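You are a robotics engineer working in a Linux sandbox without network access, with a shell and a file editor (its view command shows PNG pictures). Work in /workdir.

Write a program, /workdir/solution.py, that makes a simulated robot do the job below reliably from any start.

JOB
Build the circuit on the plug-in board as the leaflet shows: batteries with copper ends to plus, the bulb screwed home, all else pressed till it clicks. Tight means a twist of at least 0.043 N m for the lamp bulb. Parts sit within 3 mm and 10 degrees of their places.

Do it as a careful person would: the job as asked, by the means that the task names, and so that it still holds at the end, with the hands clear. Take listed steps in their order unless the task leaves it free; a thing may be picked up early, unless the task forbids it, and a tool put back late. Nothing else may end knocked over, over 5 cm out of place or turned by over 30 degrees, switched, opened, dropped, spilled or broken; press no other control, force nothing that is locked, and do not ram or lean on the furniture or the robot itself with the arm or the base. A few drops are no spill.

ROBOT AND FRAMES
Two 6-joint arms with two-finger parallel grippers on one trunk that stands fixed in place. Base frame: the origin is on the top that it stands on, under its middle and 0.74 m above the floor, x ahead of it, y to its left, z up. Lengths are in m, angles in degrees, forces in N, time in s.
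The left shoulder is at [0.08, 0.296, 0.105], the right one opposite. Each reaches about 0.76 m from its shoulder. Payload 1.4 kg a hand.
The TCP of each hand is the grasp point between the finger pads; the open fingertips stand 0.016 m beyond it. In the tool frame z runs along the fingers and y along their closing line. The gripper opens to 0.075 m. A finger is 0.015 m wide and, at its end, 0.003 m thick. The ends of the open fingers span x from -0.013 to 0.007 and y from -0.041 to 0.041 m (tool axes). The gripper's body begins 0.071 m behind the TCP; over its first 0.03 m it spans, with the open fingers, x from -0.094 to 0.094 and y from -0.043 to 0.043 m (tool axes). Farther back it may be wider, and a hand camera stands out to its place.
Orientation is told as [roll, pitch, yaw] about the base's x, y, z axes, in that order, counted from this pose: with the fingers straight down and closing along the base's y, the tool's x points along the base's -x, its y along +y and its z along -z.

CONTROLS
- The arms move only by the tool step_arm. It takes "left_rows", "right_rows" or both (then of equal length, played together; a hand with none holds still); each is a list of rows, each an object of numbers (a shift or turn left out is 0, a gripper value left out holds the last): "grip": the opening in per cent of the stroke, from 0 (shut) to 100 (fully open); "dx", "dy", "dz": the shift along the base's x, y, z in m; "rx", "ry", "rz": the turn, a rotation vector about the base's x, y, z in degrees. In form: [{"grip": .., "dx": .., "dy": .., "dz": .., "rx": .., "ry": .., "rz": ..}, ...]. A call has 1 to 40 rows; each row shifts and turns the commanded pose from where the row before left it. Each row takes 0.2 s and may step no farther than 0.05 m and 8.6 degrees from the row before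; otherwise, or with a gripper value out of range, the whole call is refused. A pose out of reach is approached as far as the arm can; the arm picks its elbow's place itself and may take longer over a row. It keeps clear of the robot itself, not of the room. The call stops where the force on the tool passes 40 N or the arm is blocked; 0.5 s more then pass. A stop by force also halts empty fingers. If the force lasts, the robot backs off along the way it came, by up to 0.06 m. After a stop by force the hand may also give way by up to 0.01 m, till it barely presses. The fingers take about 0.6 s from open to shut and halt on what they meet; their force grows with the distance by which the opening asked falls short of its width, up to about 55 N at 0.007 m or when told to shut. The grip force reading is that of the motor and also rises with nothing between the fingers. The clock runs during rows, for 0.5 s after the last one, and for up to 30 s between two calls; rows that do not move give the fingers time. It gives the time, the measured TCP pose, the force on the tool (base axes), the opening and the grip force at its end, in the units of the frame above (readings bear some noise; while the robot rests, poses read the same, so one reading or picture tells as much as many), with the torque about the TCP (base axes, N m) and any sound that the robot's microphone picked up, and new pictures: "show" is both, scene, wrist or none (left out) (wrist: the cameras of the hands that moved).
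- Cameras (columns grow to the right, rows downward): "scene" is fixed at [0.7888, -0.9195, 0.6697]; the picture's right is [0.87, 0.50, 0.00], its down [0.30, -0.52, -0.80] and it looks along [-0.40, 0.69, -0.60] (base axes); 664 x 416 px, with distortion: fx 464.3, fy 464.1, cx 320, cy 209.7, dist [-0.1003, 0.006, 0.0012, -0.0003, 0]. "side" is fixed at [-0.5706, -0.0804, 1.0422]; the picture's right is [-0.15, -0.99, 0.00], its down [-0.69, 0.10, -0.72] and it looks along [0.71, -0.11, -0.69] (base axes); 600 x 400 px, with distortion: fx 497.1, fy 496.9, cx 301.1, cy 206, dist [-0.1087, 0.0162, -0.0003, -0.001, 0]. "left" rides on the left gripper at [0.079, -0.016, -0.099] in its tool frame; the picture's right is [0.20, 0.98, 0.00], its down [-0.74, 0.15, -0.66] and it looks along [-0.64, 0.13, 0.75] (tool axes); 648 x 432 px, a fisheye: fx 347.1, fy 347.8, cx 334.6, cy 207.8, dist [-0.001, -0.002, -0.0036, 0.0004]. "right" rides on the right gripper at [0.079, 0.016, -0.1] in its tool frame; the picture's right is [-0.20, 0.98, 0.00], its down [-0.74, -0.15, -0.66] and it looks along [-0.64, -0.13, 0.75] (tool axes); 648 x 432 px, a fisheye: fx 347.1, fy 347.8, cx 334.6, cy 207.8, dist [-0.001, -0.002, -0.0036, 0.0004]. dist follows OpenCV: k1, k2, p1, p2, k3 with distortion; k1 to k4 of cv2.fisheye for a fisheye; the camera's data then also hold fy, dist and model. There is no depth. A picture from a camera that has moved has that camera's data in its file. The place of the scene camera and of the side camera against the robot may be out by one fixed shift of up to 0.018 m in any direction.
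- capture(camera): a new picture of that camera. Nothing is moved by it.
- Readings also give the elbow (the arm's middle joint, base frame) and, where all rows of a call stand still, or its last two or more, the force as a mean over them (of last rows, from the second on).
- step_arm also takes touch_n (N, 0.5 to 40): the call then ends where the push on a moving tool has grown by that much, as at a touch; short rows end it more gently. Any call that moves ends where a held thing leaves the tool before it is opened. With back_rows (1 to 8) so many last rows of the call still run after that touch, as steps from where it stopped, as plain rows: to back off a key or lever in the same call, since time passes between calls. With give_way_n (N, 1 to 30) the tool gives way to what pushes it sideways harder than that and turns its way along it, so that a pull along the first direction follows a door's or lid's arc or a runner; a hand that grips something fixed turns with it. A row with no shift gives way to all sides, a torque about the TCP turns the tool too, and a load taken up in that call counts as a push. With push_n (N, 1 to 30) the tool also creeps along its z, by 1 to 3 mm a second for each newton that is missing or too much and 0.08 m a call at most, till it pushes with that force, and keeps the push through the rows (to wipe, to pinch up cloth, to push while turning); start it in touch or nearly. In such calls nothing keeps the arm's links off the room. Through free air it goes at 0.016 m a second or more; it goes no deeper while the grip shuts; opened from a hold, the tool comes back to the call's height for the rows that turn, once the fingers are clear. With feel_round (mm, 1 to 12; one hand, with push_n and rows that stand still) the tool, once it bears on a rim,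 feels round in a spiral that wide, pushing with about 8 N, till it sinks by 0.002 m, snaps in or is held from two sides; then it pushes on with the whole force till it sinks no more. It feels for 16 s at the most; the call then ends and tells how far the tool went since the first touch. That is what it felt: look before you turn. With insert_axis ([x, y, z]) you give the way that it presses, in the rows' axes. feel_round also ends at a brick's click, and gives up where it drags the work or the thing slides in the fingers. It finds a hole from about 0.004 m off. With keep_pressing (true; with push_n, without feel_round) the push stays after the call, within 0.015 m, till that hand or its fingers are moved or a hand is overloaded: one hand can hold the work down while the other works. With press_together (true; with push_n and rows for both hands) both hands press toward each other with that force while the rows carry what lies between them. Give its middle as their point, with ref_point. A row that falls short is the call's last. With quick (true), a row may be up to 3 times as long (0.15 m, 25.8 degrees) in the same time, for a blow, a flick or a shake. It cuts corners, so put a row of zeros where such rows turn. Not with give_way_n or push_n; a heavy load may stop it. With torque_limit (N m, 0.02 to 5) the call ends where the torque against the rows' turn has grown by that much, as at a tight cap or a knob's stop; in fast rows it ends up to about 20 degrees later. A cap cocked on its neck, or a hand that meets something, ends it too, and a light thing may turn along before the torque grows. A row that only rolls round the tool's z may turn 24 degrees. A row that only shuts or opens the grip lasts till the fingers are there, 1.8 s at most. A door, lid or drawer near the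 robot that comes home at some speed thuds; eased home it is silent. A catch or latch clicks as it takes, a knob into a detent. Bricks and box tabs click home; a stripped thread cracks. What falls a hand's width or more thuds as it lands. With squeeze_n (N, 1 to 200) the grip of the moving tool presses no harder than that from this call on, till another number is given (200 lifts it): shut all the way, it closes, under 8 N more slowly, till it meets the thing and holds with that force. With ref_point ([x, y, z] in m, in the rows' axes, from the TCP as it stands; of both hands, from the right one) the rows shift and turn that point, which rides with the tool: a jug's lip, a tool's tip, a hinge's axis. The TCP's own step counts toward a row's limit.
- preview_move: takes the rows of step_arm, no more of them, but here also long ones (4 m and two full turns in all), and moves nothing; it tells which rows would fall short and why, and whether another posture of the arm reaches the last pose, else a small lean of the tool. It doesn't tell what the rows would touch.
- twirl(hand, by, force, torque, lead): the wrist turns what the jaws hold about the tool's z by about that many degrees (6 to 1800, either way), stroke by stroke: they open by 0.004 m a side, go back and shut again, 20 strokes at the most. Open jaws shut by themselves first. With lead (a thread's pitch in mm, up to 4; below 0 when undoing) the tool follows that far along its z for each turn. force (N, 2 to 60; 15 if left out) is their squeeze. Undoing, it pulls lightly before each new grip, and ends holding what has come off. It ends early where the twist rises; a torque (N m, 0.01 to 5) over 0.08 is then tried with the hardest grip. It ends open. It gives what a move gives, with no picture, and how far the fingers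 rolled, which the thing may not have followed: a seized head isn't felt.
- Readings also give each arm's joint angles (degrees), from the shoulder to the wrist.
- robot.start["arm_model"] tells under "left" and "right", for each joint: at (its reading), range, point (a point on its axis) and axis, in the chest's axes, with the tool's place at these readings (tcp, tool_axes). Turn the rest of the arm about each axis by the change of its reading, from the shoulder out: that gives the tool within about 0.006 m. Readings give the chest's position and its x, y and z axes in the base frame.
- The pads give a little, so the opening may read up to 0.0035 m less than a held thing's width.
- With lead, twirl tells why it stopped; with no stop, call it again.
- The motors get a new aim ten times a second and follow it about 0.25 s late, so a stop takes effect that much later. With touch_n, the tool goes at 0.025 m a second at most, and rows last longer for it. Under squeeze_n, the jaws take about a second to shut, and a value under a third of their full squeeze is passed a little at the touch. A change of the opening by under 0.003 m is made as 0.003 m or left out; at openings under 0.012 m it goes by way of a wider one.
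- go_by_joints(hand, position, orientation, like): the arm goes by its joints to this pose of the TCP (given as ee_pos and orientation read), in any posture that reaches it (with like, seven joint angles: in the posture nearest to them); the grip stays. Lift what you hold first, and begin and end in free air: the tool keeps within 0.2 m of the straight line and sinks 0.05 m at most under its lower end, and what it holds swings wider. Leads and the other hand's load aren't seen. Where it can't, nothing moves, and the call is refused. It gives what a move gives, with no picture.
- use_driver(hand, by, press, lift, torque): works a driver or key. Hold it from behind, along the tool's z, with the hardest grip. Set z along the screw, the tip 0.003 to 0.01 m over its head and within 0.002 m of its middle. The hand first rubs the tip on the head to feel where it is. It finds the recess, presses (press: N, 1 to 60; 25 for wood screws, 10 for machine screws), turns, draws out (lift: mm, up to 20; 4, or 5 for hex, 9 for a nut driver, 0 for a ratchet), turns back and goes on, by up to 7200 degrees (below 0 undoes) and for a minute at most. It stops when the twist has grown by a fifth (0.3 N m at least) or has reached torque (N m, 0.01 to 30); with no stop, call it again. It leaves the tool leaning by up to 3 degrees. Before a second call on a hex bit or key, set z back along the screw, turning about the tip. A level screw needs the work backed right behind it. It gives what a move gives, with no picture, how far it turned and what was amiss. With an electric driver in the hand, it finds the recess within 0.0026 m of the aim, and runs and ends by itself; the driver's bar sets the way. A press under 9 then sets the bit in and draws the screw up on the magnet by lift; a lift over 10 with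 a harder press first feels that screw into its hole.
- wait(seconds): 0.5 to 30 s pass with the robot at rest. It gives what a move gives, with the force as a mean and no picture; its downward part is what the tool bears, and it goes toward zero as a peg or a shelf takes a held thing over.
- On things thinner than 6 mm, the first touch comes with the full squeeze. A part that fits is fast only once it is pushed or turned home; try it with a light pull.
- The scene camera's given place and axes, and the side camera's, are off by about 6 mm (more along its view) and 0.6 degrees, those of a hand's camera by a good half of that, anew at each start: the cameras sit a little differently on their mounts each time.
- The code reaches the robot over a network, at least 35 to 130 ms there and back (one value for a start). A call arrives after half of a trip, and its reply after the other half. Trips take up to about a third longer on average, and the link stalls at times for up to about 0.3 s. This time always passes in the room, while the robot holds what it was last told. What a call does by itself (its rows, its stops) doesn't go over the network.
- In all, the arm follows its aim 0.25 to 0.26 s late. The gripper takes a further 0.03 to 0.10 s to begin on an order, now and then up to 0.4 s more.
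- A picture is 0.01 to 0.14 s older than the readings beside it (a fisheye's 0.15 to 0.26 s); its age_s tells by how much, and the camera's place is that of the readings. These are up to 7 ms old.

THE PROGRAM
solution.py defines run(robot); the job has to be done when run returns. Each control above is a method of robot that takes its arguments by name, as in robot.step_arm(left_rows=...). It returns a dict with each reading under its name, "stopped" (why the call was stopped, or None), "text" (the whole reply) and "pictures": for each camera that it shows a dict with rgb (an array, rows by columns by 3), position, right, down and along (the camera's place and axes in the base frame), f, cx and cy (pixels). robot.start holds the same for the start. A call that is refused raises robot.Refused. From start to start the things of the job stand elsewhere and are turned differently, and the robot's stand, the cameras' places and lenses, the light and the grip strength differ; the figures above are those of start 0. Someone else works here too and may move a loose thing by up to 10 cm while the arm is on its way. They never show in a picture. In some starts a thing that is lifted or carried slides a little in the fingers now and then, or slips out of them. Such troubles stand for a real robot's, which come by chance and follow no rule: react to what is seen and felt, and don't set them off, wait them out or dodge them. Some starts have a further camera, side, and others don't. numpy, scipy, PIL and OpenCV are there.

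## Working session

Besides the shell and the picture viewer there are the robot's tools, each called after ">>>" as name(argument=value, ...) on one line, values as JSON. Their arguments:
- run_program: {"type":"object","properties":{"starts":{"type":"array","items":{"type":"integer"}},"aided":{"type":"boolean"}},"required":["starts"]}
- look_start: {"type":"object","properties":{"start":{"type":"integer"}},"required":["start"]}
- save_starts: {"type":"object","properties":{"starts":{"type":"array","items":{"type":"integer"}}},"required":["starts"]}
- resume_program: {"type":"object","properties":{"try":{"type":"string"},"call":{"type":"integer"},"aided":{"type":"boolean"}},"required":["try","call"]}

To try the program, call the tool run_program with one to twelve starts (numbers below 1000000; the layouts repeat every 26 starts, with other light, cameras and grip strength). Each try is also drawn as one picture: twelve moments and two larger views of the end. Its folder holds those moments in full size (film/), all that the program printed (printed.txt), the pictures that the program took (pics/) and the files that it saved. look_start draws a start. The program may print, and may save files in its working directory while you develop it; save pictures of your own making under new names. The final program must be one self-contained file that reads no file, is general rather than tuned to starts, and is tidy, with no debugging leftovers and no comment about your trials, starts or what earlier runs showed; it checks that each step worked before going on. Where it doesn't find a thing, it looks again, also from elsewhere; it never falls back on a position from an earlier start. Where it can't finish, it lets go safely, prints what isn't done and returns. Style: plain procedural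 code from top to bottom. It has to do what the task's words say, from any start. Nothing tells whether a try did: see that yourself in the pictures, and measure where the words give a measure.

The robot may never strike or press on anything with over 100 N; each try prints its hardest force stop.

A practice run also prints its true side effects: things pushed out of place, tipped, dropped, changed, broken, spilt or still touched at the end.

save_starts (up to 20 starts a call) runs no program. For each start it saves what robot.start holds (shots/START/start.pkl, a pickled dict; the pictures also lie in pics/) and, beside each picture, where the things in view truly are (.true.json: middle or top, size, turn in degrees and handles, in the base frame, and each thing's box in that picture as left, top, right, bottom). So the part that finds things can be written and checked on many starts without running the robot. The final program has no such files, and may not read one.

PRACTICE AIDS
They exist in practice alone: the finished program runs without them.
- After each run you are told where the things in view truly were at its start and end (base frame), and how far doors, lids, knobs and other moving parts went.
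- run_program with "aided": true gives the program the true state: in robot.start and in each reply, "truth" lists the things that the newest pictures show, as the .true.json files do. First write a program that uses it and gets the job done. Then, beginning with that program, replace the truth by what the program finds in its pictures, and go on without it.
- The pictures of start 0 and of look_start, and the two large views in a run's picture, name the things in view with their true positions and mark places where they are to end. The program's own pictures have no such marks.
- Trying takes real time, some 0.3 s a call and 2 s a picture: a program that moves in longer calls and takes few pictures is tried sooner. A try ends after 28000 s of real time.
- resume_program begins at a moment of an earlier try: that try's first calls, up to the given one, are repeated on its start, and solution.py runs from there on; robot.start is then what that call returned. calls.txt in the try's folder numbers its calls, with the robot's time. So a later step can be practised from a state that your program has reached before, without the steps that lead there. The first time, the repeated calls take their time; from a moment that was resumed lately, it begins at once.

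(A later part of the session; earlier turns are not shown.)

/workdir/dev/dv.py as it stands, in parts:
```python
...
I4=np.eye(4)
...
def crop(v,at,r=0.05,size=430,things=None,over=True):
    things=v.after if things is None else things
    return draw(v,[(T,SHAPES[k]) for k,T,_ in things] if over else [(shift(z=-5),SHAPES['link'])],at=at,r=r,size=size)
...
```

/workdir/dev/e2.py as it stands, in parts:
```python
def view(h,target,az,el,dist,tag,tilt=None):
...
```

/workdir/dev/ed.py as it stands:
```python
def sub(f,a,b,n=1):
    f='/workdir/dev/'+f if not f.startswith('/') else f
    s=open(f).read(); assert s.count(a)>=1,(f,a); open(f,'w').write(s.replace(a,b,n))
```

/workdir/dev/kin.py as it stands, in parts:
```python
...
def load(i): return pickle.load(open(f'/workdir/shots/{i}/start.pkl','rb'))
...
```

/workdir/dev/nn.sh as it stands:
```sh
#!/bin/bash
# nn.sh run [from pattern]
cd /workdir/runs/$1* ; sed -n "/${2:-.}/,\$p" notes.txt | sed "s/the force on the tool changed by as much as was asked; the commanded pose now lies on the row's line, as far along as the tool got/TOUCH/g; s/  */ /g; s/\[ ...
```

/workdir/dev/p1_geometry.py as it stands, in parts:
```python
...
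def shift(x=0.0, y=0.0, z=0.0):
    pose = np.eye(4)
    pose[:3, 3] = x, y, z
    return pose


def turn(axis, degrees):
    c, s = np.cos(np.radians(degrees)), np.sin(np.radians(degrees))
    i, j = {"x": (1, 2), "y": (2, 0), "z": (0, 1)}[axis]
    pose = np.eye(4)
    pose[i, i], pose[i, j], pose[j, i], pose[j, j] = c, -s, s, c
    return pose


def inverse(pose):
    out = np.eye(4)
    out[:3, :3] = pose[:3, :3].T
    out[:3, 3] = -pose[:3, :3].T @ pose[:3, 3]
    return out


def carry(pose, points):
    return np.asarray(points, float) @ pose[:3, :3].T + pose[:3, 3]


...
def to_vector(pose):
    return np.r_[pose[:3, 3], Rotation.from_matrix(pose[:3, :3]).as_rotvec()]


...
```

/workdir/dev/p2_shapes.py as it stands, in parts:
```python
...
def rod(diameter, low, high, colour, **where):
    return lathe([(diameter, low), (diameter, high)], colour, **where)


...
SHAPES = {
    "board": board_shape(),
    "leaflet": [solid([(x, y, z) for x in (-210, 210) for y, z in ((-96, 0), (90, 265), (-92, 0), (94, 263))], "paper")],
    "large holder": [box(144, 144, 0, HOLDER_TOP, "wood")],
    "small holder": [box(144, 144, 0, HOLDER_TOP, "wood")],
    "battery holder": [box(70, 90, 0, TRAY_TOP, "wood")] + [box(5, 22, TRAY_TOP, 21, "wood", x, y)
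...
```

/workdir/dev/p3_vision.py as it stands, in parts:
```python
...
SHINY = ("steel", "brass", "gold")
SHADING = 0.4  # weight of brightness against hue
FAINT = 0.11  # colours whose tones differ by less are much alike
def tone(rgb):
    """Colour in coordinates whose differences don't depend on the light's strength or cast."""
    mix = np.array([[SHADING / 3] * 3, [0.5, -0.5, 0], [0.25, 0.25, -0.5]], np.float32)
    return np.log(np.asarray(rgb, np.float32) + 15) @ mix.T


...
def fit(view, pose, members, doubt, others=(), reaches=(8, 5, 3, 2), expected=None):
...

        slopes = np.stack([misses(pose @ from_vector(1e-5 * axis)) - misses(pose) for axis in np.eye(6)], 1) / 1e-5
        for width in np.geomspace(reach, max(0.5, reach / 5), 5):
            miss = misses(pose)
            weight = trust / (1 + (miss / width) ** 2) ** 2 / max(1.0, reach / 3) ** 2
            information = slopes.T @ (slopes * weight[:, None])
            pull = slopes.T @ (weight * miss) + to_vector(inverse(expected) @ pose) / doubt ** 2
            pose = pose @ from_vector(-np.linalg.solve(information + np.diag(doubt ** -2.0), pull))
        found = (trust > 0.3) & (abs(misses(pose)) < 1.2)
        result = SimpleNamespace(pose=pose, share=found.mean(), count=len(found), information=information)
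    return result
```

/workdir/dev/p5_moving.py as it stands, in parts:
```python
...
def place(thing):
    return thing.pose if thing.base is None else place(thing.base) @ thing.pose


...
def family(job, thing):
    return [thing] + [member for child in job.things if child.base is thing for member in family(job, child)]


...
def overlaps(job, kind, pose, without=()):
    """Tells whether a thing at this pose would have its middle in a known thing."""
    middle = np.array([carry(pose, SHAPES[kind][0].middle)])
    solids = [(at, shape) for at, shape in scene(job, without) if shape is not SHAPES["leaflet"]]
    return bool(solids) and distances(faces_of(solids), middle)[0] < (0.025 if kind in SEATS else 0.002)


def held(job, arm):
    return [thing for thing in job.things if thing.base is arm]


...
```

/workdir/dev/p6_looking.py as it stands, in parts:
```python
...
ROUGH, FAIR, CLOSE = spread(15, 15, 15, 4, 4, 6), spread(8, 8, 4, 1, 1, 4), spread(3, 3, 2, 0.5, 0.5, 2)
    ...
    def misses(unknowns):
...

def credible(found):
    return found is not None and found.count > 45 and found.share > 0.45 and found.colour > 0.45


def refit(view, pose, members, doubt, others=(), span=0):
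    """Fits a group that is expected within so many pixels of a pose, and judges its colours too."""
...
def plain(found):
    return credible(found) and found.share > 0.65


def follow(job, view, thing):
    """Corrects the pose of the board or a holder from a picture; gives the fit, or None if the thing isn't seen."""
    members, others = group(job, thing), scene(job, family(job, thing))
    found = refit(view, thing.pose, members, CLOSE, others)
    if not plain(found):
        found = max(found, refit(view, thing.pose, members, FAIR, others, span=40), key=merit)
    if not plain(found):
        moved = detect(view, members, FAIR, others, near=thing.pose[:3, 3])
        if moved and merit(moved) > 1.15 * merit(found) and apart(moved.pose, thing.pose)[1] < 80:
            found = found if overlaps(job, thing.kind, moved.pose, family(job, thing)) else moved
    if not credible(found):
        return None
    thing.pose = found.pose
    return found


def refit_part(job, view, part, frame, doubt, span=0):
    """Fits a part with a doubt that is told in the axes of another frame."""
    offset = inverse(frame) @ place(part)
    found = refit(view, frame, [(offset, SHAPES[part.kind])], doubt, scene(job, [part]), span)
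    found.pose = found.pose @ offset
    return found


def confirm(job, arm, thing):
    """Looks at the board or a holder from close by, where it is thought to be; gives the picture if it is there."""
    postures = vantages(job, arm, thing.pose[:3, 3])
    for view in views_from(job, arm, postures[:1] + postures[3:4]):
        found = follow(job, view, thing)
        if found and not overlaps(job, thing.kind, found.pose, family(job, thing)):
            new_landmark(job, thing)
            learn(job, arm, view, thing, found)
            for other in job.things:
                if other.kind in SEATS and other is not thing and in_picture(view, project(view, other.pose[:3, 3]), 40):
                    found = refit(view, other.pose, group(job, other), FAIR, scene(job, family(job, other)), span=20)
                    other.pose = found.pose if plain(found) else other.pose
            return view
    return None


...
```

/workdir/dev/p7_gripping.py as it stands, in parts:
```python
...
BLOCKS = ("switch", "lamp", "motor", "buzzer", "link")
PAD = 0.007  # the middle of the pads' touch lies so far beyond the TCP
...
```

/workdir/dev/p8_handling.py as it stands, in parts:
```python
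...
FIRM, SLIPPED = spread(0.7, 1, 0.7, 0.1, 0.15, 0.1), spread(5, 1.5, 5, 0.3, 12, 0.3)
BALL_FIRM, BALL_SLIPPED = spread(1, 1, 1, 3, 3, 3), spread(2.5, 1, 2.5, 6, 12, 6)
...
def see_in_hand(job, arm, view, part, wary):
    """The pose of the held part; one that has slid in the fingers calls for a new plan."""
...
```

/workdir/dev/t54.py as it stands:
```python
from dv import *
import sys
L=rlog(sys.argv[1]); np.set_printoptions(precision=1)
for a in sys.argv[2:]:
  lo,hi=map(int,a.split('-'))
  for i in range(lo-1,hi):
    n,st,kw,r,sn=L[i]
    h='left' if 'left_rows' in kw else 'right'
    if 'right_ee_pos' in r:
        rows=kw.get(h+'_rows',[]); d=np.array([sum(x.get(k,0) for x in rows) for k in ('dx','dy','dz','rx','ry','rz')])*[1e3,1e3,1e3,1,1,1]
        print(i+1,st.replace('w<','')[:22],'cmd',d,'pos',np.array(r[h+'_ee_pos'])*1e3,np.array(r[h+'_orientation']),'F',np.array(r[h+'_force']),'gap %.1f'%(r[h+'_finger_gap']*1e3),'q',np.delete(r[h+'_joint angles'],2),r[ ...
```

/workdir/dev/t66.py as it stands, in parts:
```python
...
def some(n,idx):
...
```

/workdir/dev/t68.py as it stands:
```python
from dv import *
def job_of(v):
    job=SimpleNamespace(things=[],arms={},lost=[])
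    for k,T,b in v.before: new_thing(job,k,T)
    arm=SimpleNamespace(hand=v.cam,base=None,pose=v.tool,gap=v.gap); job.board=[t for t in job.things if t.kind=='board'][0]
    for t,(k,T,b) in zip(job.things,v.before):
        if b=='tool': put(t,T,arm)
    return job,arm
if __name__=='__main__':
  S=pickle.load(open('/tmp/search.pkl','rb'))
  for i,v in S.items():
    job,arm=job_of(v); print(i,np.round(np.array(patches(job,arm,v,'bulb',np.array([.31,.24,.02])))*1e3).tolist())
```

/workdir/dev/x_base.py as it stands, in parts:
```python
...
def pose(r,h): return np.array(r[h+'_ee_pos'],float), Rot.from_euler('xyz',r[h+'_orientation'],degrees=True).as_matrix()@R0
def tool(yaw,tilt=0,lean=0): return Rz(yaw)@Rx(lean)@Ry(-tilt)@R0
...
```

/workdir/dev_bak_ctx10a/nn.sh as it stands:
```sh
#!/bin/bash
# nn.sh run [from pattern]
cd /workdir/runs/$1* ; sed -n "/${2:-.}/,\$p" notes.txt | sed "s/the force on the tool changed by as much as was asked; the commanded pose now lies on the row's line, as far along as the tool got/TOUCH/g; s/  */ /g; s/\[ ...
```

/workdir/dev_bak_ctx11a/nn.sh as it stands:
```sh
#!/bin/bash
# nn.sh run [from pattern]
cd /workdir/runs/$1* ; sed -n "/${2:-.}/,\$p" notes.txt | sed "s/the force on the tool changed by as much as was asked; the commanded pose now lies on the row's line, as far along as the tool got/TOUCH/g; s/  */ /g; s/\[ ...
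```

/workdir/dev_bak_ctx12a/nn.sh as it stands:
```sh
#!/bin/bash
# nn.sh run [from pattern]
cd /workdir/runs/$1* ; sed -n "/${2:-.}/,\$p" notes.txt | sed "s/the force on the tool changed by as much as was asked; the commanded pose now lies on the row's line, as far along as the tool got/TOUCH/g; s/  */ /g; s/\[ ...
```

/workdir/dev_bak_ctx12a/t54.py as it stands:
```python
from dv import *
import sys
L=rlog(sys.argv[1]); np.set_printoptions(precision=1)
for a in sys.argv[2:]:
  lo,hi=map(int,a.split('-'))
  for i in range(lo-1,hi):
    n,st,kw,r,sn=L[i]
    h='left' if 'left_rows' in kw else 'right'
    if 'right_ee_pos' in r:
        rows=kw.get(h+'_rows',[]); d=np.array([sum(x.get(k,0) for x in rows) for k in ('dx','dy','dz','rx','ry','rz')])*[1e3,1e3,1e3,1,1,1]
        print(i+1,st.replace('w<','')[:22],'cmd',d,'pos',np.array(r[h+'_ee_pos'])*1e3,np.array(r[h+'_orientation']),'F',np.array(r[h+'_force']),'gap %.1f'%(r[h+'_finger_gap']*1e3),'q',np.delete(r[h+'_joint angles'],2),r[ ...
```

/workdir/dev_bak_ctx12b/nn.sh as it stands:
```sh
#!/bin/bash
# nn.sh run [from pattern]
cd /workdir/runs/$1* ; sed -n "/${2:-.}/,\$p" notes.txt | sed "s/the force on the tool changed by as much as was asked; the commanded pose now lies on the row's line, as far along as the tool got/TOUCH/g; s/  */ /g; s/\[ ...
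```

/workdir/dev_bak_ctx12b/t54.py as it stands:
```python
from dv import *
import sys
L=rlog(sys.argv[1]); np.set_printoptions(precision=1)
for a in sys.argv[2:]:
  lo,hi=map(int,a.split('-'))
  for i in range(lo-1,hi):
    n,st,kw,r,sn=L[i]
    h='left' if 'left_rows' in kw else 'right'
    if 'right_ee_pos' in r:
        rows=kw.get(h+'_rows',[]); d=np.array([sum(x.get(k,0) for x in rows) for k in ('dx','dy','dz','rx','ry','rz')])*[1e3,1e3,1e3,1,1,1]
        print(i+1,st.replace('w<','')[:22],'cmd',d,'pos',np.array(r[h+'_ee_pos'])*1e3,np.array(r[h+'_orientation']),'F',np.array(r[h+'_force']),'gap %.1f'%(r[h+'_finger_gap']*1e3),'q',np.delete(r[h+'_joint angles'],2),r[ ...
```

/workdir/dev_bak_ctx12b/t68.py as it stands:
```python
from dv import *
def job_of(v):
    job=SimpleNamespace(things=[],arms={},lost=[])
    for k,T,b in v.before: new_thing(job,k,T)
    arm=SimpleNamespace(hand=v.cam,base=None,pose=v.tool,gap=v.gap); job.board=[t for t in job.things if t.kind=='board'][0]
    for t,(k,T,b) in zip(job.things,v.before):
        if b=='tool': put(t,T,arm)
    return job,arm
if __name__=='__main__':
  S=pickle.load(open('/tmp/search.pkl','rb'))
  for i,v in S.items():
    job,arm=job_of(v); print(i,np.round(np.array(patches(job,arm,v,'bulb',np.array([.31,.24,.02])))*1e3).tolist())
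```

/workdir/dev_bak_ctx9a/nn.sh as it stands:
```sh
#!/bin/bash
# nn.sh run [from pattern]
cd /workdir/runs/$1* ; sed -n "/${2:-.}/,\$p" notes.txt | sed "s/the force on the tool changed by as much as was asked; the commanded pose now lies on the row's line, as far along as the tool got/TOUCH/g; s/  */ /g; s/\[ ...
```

View /workdir/v/a.jpg

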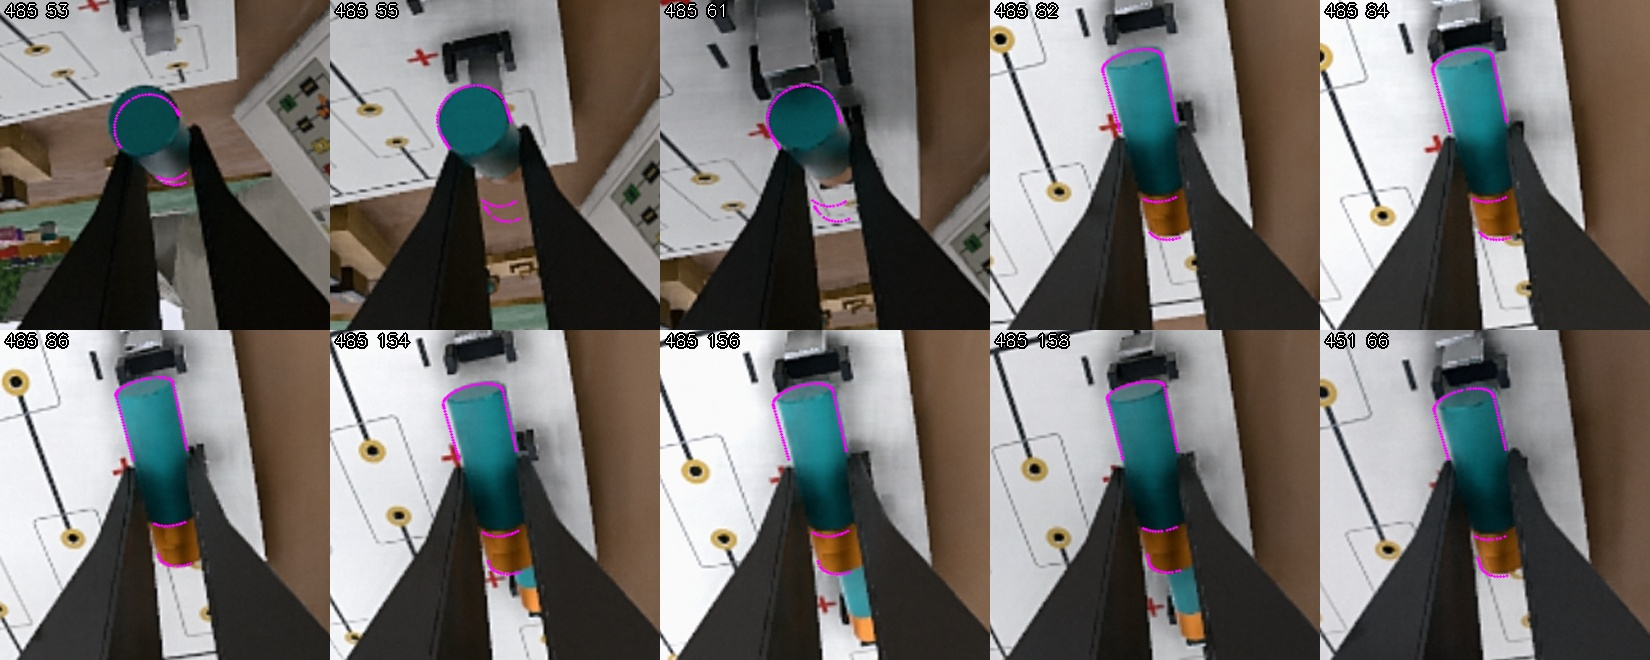

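```bash
cd /workdir/dev; cat > t85.py <<'E'
from t66 import *
import os
f='/tmp/bathand.pkl'
if not os.path.exists(f):
    H=[]
    for d in sorted(glob.glob('/workdir/runs/03[348]_*')+glob.glob('/workdir/runs/041_*')):
        S=some(d.split('/')[-1],lambda i,st,sn:'sight' in st and any(k=='battery' and b=='tool' for k,_,b in sn['things']))
        for v in S.values(): v.rgb=v.rgb.astype('f2'); v.tone=None
        H+=list(S.values())
    pickle.dump(H,open(f,'wb'))
H=pickle.load(open(f,'rb'))
def wake(v): v.rgb=v.rgb.astype('f4'); v.tone=tone(cv2.GaussianBlur(v.rgb,(0,0),.7)); v.holding=True; return v
if __name__=='__main__':
  print(len(H)); up_=[]
  for v in H:
    p=[T for k,T,b in v.before if b=='tool'][0]; l=inverse(v.tool)@p
    if abs(l[2,0])<.03 and l[2,3]<.0125: up_.append((wake(v),p))
  print(len(up_))
  for g,d in ((0,13.8),(.2,13.8),(.3,13.8),(.4,13.8),(.5,13.8),(0,13.2),(.3,13.4)):
    sh=[rod(d,-24.3,11,'teal',lying=True),rod(d,11,24.3,'copper',lying=True)]
    for s in sh: s.gloss=g
    out=[];z=[]
    for v,p in up_:
        pad=v.tool@shift(z=PAD); oth=[(T,SHAPES[k]) for k,T,b in v.after if b!='tool']
        r=refit(v,pad,[(inverse(pad)@p,sh)],FIRM,oth); out.append((r.share,r.count))
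        r=refit(v,pad,[(inverse(pad)@p,sh)],SLIPPED,oth); z.append(to_vector(inverse(pad)@r.pose)*U)
    out=np.array(out); print(g,d,'share',np.round(np.quantile(out[:,0],[0,.1,.25,.5]),2),'n',np.median(out[:,1]),'free fit',np.round(np.median(z,0)[[0,1,2,4]],1),'sd',np.round(np.std(z,0)[[0,1,2,4]],1))
E
python t85.py; cd ../runs; grep -h -E "take battery|insert battery|insert Trouble: the batt|set_down battery|plan_grip battery" 03[348]_*/notes.txt 041*/notes.txt | awk '/insert battery/{printf "%s ", int($6)} /Trouble/{printf "T "} /set_down/{printf "D "}' 
```

```text
153
31
0 13.8 share [0.38 0.44 0.6  0.67] n 70.0 free fit [ 0.7  0.   0.5 -1.3] sd [1.3 0.3 2.7 3.1]
0.2 13.8 share [0.33 0.47 0.52 0.62] n 71.0 free fit [ 1.   0.  -0.2 -0.9] sd [1.5 0.4 2.8 3. ]
0.3 13.8 share [0.3  0.38 0.43 0.51] n 71.0 free fit [ 1.8  0.6 -3.   2.4] sd [2.  0.8 2.4 2.5]
0.4 13.8 share [0.25 0.3  0.41 0.47] n 69.0 free fit [ 3.   0.6 -3.4  2. ] sd [2.5 0.9 2.7 3. ]
0.5 13.8 share [0.28 0.31 0.36 0.39] n 57.0 free fit [ 2.4 -0.7 -1.3  0.5] sd [0.9 1.  1.1 2.2]
0 13.2 share [0.41 0.45 0.5  0.63] n 71.0 free fit [ 2.2  0.1 -2.2  0.4] sd [1.3 0.5 2.5 3. ]
0.3 13.4 share [0.27 0.33 0.35 0.44] n 72.0 free fit [ 2.8  1.  -4.   3.3] sd [2.1 1.  2.6 3.1]
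5 5 D 0 D 0 40 D 1 0 0 50 51 29 20 50 T 57 0 0 T 6 35 T D 0 50 D 0 T D T 12 25 40 4 7 51 D T 19 25 35 T 56 T 57 40 T D 0 46 40 0 0 T T D T 4 D T 6 5 11 T 35 40 
```

```bash
cd /workdir/dev && for n in 474 486 468 475; do echo == $n; ./nn.sh 041_start$n "checkpoint step0" 135 | grep -v -E "detect|patches" | grep -B5 -E "advance Trouble" | grep -v "advance Trouble"; done | cut -c1-130
```

```text
== 474
63 t121 refit_part battery F [0.12 0.04 0.01 -0. 0. -0. ] 0.59 44 0.83
66 t124 move insert z 56.78 sl 45.66 n 2 F [2.3 2.7 3.4] T [0.09 0.09 0.04]
67 t124 follow board [0.56 0.21 -0.25 -0.01 -0.05 -0.07] 0.65 1737 0.87 z 0.2
67 t124 refit_part battery F [0.4 -0.11 0.15 -0. -0.01 -0. ] 0.45 38 0.84
67 t124 insert Trouble: the battery has slid in the fingers
--
122 t232 follow board [1.12 -0. -0.22 -0.02 -0.02 -0.17] 0.6 1723 0.6 z 0.56
122 t232 refit_part battery F [-0.85 1.12 -0.41 0.01 0.02 0.01] 0.58 50 0.9
125 t240 move insert z 56.21 sl 51.03 n 2 F [0.8 1.8 3.7] T [0.04 0.04 0.02]
126 t240 follow board None
126 t240 insert Trouble: the board isn't where it was
128 t248 follow board [-0.53 0.35 -0.31 0.06 0.1 -0.05] 0.88 1311 0.93 z 0.25
128 t248 learn board [398.89 -186.93 0.25] -56.89 share 0.88 1311 col 0.93 [-0. -0.07 0.22 -2.44 1.36 -0.1 ]
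130 t253 follow board [-1.03 0.72 0.09 0.19 0.02 0.01] 0.62 1846 0.71 z 0.3
130 t253 refit_part battery F [-0.44 -1.99 -0.4 -0. 0.01 -0.01] 0.38 82 0.36
130 t253 insert Trouble: the battery has slid in the fingers
== 486
69 t138 follow battery holder [0.59 1.33 -2.15 -0.25 0.06 2.09] 0.82 259 0.85 z -1.72
69 t138 refit_part battery [-0.04 0.26 -0.11 0.04 0. -0.29] 0.82 84 0.82
71 t140 follow battery holder [0.9 -1.03 0.29 0.31 0.17 -0.03] 0.77 312 0.78 z -1.43
71 t140 refit_part battery [0.34 0.11 0.09 -0.09 -0.01 0.26] 0.69 103 0.74
76 t146 take Trouble: the battery has been missed
== 468
252 t388 follow board [-0.52 0.48 -0.2 0.08 -0.06 0.13] 0.79 1466 0.85 z 0.17
252 t388 refit_part motor F [0.03 0.06 0.65 -0.01 -0.02 0. ] 0.39 117 0.79
255 t391 follow board [0.79 -0.53 0.27 -0.05 -0.01 -0.2 ] 0.77 1451 0.89 z 0.44
255 t391 refit_part motor F [-0.13 -0.09 1.12 -0. -0.03 -0. ] 0.39 119 0.76
255 t391 insert Trouble: the motor has slid in the fingers
== 475
46 t96 follow battery holder [2.52 2.19 -0.41 0.25 0.6 0.09] 0.7 362 0.86 z -0.14
46 t96 refit_part battery [-2.88 1.27 0.61 -0.12 -0.23 0.15] 0.66 89 0.84
48 t98 follow battery holder [2.77 0.64 1.55 -0.18 0.52 -0.38] 0.64 415 0.81 z 1.37
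48 t98 refit_part battery [-3.97 2.11 1.13 -0.14 -0.28 0.78] 0.52 97 0.77
48 t98 take Trouble: the battery needs another grip
--
86 t153 refit_part battery [-2.51 2.23 0.31 -0.09 -0.18 0.48] 0.57 96 0.85
88 t156 take battery gap 13.2 miss [-0.6 0. 0.46 0. -0.24 0. ]
91 t162 follow board [1.06 -0.58 0.4 -0.09 -0.08 -0.03] 0.63 1644 0.68 z 0.6
91 t162 refit_part battery F [-0.14 -1.17 -0.19 -0. 0. -0. ] 0.15 46 0.33
91 t162 insert Trouble: the battery has slid in the fingers
```

```bash
cd /workdir/dev && cat > t86.py <<'E'
from t66 import *
import sys
ims=[]
for spec in sys.argv[1:]:
    n,idx,r=spec.split(':'); S=some(n,list(map(int,idx.split(','))))
    for i,v in S.items():
        ims.append(crop(v,carry(v.tool,(0,0,.02)),r=float(r),size=400,things=v.before))
while len(ims)%4: ims.append(0*ims[0])
cv2.imwrite('/workdir/v/a.jpg',np.vstack([np.hstack(ims[k:k+4]) for k in range(0,len(ims),4)]))
E
python t86.py 041_start485:101,123:.07 041_start474:126:.1 041_start486:71,78:.06 041_start468:255:.06 041_start475:48,91:.06; python t54.py 041_start486 70-77 | cut -c1-200
```

```text
70 play<move<take<fetch<a cmd [ 31.7   3.4 -29.4  -0.    0.9   2.8] pos [ 750.9 -350.    59.7] [-57.8   0.3  97.4] F [-3.2 -0.7 -0.6] gap 24.1 q [ -2.5  56.3  62.1   4.2  81.8 -95.5] 
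72 play<move<take<fetch<a cmd [ 29.5   0.4 -20.3   0.   -0.2   0.7] pos [ 782.  -348.9   43.7] [-58.4   0.5  98.1] F [-4.2 -0.3  1.7] gap 24.1 q [ -2.4  67.3  44.8   9.8  81.3 -96. ] 
73 play<move<slide<take<f cmd [-1.6 -0.7 -4.3  0.1  0.5 -0. ] pos [ 782.4 -350.1   43.9] [-58.5   0.3  98.1] F [2.5 0.5 1.6] gap 24.1 q [ -2.6  67.6  44.5   9.9  81.1 -95.8] 
74 play<take<fetch<advanc cmd [0. 0. 0. 0. 0. 0.] pos [ 783.6 -349.7   46.6] [-59.    0.6  98.1] F [ 0.1 -0.2  1. ] gap 0.0 q [ -2.5  67.6  44.2   9.7  81.2 -96. ] 
75 play<open_to<let_go<ta cmd [0. 0. 0. 0. 0. 0.] pos [ 783.5 -349.6   46.4] [-59.    0.4  98.3] F [-3.   0.5  0.9] gap 23.8 q [ -2.6  67.4  44.5   9.5  80.9 -96. ] 
76 play<move<let_go<take< cmd [-51.8  -7.5  35.6  -0.1   0.    0. ] pos [ 727.8 -356.8   63. ] [-56.5  -0.2  98.1] F [ 3.9 -0.3 -0.5] gap 24.1 q [ -3.6  50.5  70.9   2.6  80.2 -96.4] 
77 play<move<travel<views cmd [-83.3  -3.5  66.8  70.1  16.3 -69.4] pos [ 644.7 -359.5  135.9] [ -1.  -42.5  -4.8] F [-3.9  0.  -1.2] gap 24.1 q [-5.7 46.8 43.8 46.9 90.4 -0.7] 
```

View /workdir/v/a.jpg

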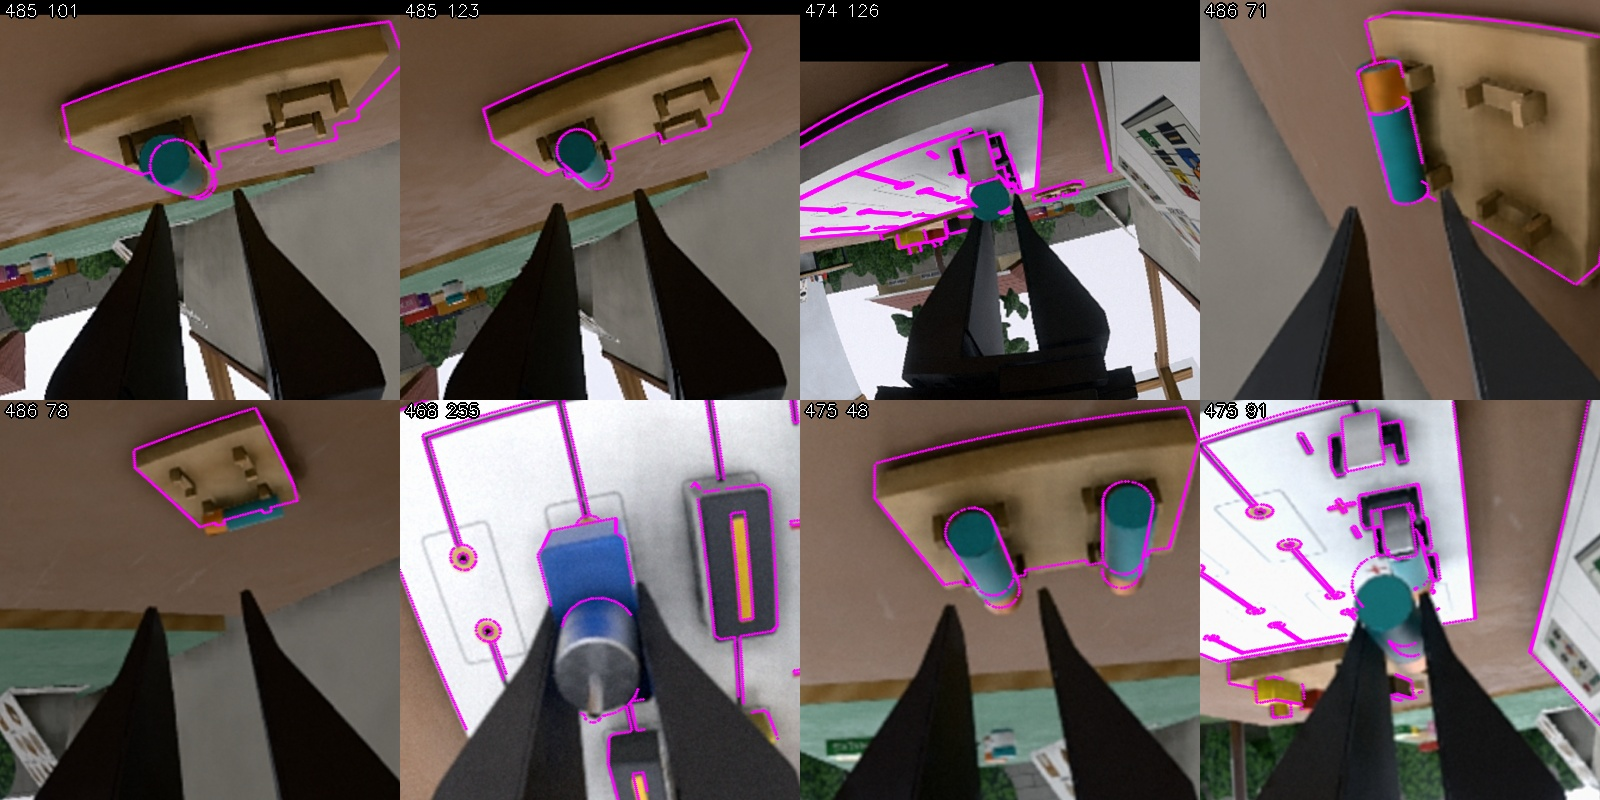

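```bash
cd /workdir/dev && cat > t87.py <<'E'
from t66 import *
for n,idx,kind in (('041_start485',[101,123],'battery holder'),('041_start474',[126],'board')):
  for i,v in some(n,idx).items():
    H=[T for k,T,b in v.before if k==kind][0]; mem=[(I4,SHAPES[kind])]+[(inverse(H)@T,SHAPES[k]) for k,T,b in v.before if b==kind]
    oth=[(T,SHAPES[k]) for k,T,b in v.before if k!=kind and b!=kind]
    for d,sp in ((CLOSE,0),(FAIR,40)):
        f=refit(v,H,mem,d,oth,sp); print(n,i,np.round(to_vector(inverse(H)@f.pose)*U,1),round(f.share,2),f.count,round(f.colour,2))
E
python t87.py; cd ../runs; cat 03[348]_*/notes.txt 041*/notes.txt | grep -E " follow " | grep -v None | sed 's/.*follow //; s/\[.*\]//' | awk '{k=$1; n=NF; s=$(n-4); c=$(n-2); if (c<0.55) print k, s, c}' | sort | uniq -c | sort -k4 -n | head -20
```

```text
041_start485 101 [ 7.4 -2.9 -3.4  0.   0.6  0.7] 0.61 327 0.46
041_start485 101 [ 1.3 -3.1 -3.1  0.1 -0.4  0. ] 0.64 400 0.43
041_start485 123 [ 0.5 -1.3 -0.3  0.2  0.1  0. ] 0.71 326 0.42
041_start485 123 [ 0.4 -1.3 -0.3  0.2  0.1  0.1] 0.7 326 0.42
041_start474 126 [-0.2  0.2 -0.4  0.1  0.1 -0.1] 0.51 1710 0.35
041_start474 126 [-0.2  0.2 -0.4  0.1  0.1 -0.1] 0.51 1710 0.35
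      1 board 0.77 0.45
      1 battery 0.62 0.49
      1 battery 0.57 0.5
      1 battery 0.58 0.5
      1 board 0.7 0.5
      1 board 0.77 0.5
      1 board 0.55 0.51
      1 board 0.76 0.51
      1 board 0.48 0.53
      1 board 0.56 0.54
      1 board 0.77 0.54
```

```bash
cd /workdir/dev && python - <<'E'
from ed import sub
sub('p6_looking.py','''def credible(found):
    return found is not None and found.count > 45 and found.share > 0.45 and found.colour > 0.45
''','''def credible(found, colour=0.45):
    return found is not None and found.count > 45 and found.share > 0.45 and found.colour > colour
''')
sub('p6_looking.py','''    return credible(found) and found.share > 0.65
''','''    return credible(found, 0.3) and found.share > 0.65
''')
sub('p6_looking.py','''    if not credible(found):
        return None
    thing.pose''','''    if not credible(found, 0.3):
        return None
    thing.pose''')
sub('p6_looking.py','''        if found and not overlaps(job, thing.kind, found.pose, family(job, thing)):
            new_landmark''','''        if credible(found) and not overlaps(job, thing.kind, found.pose, family(job, thing)):
            new_landmark''')
sub('p3_vision.py','''abs(misses(pose)) < 1.2)''','''abs(misses(pose)) < (HELD_TOLERANCE if view.holding else 1.2))''')
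sub('p3_vision.py','''SHADING = 0.4''','''HELD_TOLERANCE = 2.2
SHADING = 0.4''')
E
cat > t88.py <<'E'
from t66 import *
import t68,os,sys,dv
from t68 import job_of
f='/tmp/hand.pkl'
if not os.path.exists(f):
    H=[]
    for d in sorted(glob.glob('/workdir/runs/041_*'))+['038_start451','038_start459']:
        S=some(d.split('/')[-1],lambda i,st,sn:'sight' in st and any(b=='tool' for k,_,b in sn['things']))
        for v in S.values(): v.rgb=v.rgb.astype('f2'); v.tone=None
        H+=list(S.values())
    pickle.dump(H,open(f,'wb')); sys.exit()
H=pickle.load(open(f,'rb'))
dv.HELD_TOLERANCE=float(sys.argv[1]); R={}; alarms=[]
rng=np.random.default_rng(0)
for v in H:
    v.rgb=v.rgb.astype('f4'); v.tone=tone(cv2.GaussianBlur(v.rgb,(0,0),.7)); v.holding=True
    job,arm=job_of(v); part=held(job,arm)[0]; job.board.pose=[T for k,T,b in v.after if k=='board'][0]; p0=part.pose; r=R.setdefault(part.kind,[])
    try: good=see_in_hand(job,arm,v,part,False); al=0
    except Trouble as e: al=1; alarms.append('%s %s'%(v.tag,part.kind[:3]))
    if not al and rng.random()<.5:
        p1=inverse(arm.pose)@good; P=shift(z=PAD)
        row=[al]
        for D in (shift(.004*rng.choice([-1,1])),P@turn('y',10*rng.choice([-1,1]))@inverse(P),shift(z=-.004)):
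            part.pose=D@p1
            try: got=see_in_hand(job,arm,v,part,False)
            except Trouble: got=place(part)
            tip=np.array([[.015,0,-.012],[-.015,0,-.012]]) if part.kind in BLOCKS else np.array([[.024,0,0],[-.024,0,0]])*(part.kind=='battery')
            row.append(np.linalg.norm(carry(got,tip)-carry(good,tip),axis=1).max()<.002)
        r.append(row)
    v.rgb=v.tone=None
print(sys.argv[1],len(H),'alarms',alarms)
for k,r in R.items(): print(k,len(r),np.round(np.mean(r,0)[1:],2) if r else '')
E
python t88.py; (python t88.py 1.2 > /tmp/a0.txt & python t88.py 2.2 > /tmp/a1.txt; wait); cat /tmp/a0.txt /tmp/a1.txt
```

```text
1.2 325 alarms ['468 255 mot', '474 60 bat', '474 67 bat', '474 130 bat', '475 91 bat', '477 56 bat', '485 53 bat', '485 84 bat', '485 156 bat', '488 43 bat', '451 43 bat', '451 66 bat', '459 127 bat']
battery 27 [0.15 0.04 0.  ]
switch 10 [0.7 0.1 0.4]
lamp 20 [0.55 0.05 0.05]
link 45 [0.27 0.   0.16]
motor 8 [0.5  0.12 0.12]
buzzer 13 [0.08 0.46 0.  ]
bulb 9 [0.44 0.44 0.  ]
propeller 12 [0.75 0.5  0.  ]
2.2 325 alarms ['474 130 bat', '475 91 bat', '488 43 bat', '459 127 bat']
battery 37 [0.08 0.   0.  ]
switch 14 [0.71 0.   0.5 ]
lamp 14 [0.5 0.  0. ]
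link 43 [0.3  0.   0.26]
motor 11 [0.36 0.   0.  ]
buzzer 14 [0.29 0.29 0.  ]
bulb 6 [0.5 0.5 0. ]
propeller 8 [0.88 0.5  0.  ]
```

```bash
cd /workdir/dev && cat > t89.py <<'E'
from t66 import *
import t68,os,sys,dv
from t68 import job_of
H=pickle.load(open('/tmp/hand.pkl','rb'))[int(sys.argv[1])::2]
rng=np.random.default_rng(0); out=[]
def both(job,arm,v,part):
    pad,known=arm.pose@shift(z=PAD),part.pose
    little,much=(BALL_FIRM,BALL_SLIPPED) if part.kind=='bulb' else (FIRM,SLIPPED)
    firm=refit_part(job,v,part,pad,little); c=[]
    for angle,span in product((0,-15,15),(0,30)):
        part.pose=shift(z=PAD)@turn('y',angle)@shift(z=-PAD)@known
        f=refit_part(job,v,part,pad,much,span); c.append((f.share,f.count,f.colour,inverse(arm.pose)@f.pose,carry(inverse(pad)@f.pose@inverse(known),(0,0,PAD))[1]))
    part.pose=known
    return (firm.share,firm.count,firm.colour,inverse(arm.pose)@firm.pose),c
for v in H:
    v.rgb=v.rgb.astype('f4'); v.tone=tone(cv2.GaussianBlur(v.rgb,(0,0),.7)); v.holding=True
    job,arm=job_of(v); part=held(job,arm)[0]; job.board.pose=[T for k,T,b in v.after if k=='board'][0]
    f,c=both(job,arm,v,part); p1=f[3]; P=shift(z=PAD); row=dict(tag=v.tag,kind=part.kind,good=p1,cases=[(f,c)])
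    for D in (shift(.004*rng.choice([-1,1])),P@turn('y',10*rng.choice([-1,1]))@inverse(P),shift(z=-.004)):
        part.pose=D@p1; row['cases'].append(both(job,arm,v,part))
    out.append(row); v.rgb=v.tone=None
pickle.dump(out,open('/tmp/slide%s.pkl'%sys.argv[1],'wb'))
E
(python t89.py 0 & python t89.py 1; wait); cat > t90.py <<'E'
from dv import *
D=pickle.load(open('/tmp/slide0.pkl','rb'))+pickle.load(open('/tmp/slide1.pkl','rb'))
def tips(k): return np.array([[.015,0,-.012],[-.015,0,-.012]]) if k in BLOCKS else np.array([[.024,0,0],[-.024,0,0]])*(k=='battery')
for name,rule in (('now',lambda f,s,S,F:f[0]<.45 and S>2*F+5),('1.4',lambda f,s,S,F:S>1.4*F+5),('1.25',lambda f,s,S,F:S>1.25*F+5),('1.15',lambda f,s,S,F:S>1.15*F+5),('always',lambda f,s,S,F:S>F)):
    print(name)
    for kinds in (BLOCKS,('battery',),('bulb',),('propeller',)):
        E=[];A=[]
        for r in D:
            if r['kind'] not in kinds: continue
            e=[];a=[]
            for f,c in r['cases']:
                sup=lambda x:x[0]**2*x[1]*(abs(x[4])<.003); s=max(c,key=sup); al=s[0]>.45 and rule(f,s,sup(s),f[0]**2*f[1]); got=s[3] if al else f[3]
                e.append(np.linalg.norm((carry(got,tips(r['kind']))-carry(r['good'],tips(r['kind'])))*(1,1,.5),axis=1).max()); a.append(al)
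            E.append(e);A.append(a)
        E=np.array(E);A=np.array(A); print('  ',kinds[0],len(E),'alarm',np.round(A.mean(0),2),'within 2mm',np.round((E<.002).mean(0),2),'within 3.5',np.round((E<.0035).mean(0),2))
E
python t90.py
```

```text
now
   switch 212 alarm [0.   0.06 0.07 0.03] within 2mm [1.   0.48 0.05 0.77] within 3.5 [1.   0.94 0.09 1.  ]
   battery 75 alarm [0.05 0.4  0.4  0.08] within 2mm [0.95 0.36 0.04 0.04] within 3.5 [0.95 0.57 0.51 0.92]
   bulb 18 alarm [0. 0. 0. 0.] within 2mm [1.   0.72 0.44 0.61] within 3.5 [1.   0.83 0.94 1.  ]
   propeller 20 alarm [0.   0.05 0.35 0.  ] within 2mm [1.   0.95 0.3  0.5 ] within 3.5 [1.   1.   0.95 1.  ]
1.4
   switch 212 alarm [0.01 0.48 0.74 0.07] within 2mm [1.   0.77 0.64 0.78] within 3.5 [1.   0.98 0.74 1.  ]
   battery 75 alarm [0.25 0.63 0.65 0.28] within 2mm [0.76 0.35 0.11 0.04] within 3.5 [0.77 0.59 0.49 0.81]
   bulb 18 alarm [0.   0.17 0.11 0.  ] within 2mm [1.   0.83 0.56 0.61] within 3.5 [1.   0.94 0.94 1.  ]
   propeller 20 alarm [0.1  0.3  0.9  0.35] within 2mm [1.   0.9  0.8  0.75] within 3.5 [1.   1.   0.95 1.  ]
1.25
   switch 212 alarm [0.05 0.57 0.89 0.12] within 2mm [0.98 0.8  0.75 0.78] within 3.5 [1.   0.98 0.88 0.99]
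   battery 75 alarm [0.31 0.69 0.79 0.39] within 2mm [0.72 0.33 0.2  0.08] within 3.5 [0.73 0.6  0.52 0.75]
   bulb 18 alarm [0.   0.28 0.17 0.  ] within 2mm [1.   0.78 0.61 0.61] within 3.5 [1.   0.94 1.   1.  ]
   propeller 20 alarm [0.35 0.3  0.9  0.45] within 2mm [0.9 0.9 0.8 0.8] within 3.5 [0.95 1.   0.95 1.  ]
1.15
   switch 212 alarm [0.1  0.69 0.93 0.21] within 2mm [0.96 0.83 0.8  0.82] within 3.5 [1.   0.98 0.92 0.99]
   battery 75 alarm [0.35 0.73 0.87 0.4 ] within 2mm [0.68 0.33 0.25 0.08] within 3.5 [0.71 0.59 0.53 0.75]
   bulb 18 alarm [0.06 0.39 0.17 0.06] within 2mm [1.   0.83 0.61 0.67] within 3.5 [1.   0.94 1.   1.  ]
   propeller 20 alarm [0.4  0.3  0.95 0.45] within 2mm [0.9  0.9  0.85 0.8 ] within 3.5 [0.95 1.   0.95 1.  ]
always
   switch 212 alarm [0.62 0.89 1.   0.54] within 2mm [0.88 0.83 0.84 0.83] within 3.5 [0.98 0.98 0.98 0.98]
   battery 75 alarm [0.73 0.91 0.99 0.88] within 2mm [0.47 0.35 0.31 0.25] within 3.5 [0.6  0.57 0.53 0.53]
   bulb 18 alarm [0.56 0.83 0.83 0.67] within 2mm [0.89 0.78 0.89 0.67] within 3.5 [0.94 0.94 0.94 0.94]
   propeller 20 alarm [0.65 0.7  1.   0.75] within 2mm [0.9  0.9  0.85 0.85] within 3.5 [0.95 1.   0.95 1.  ]
```

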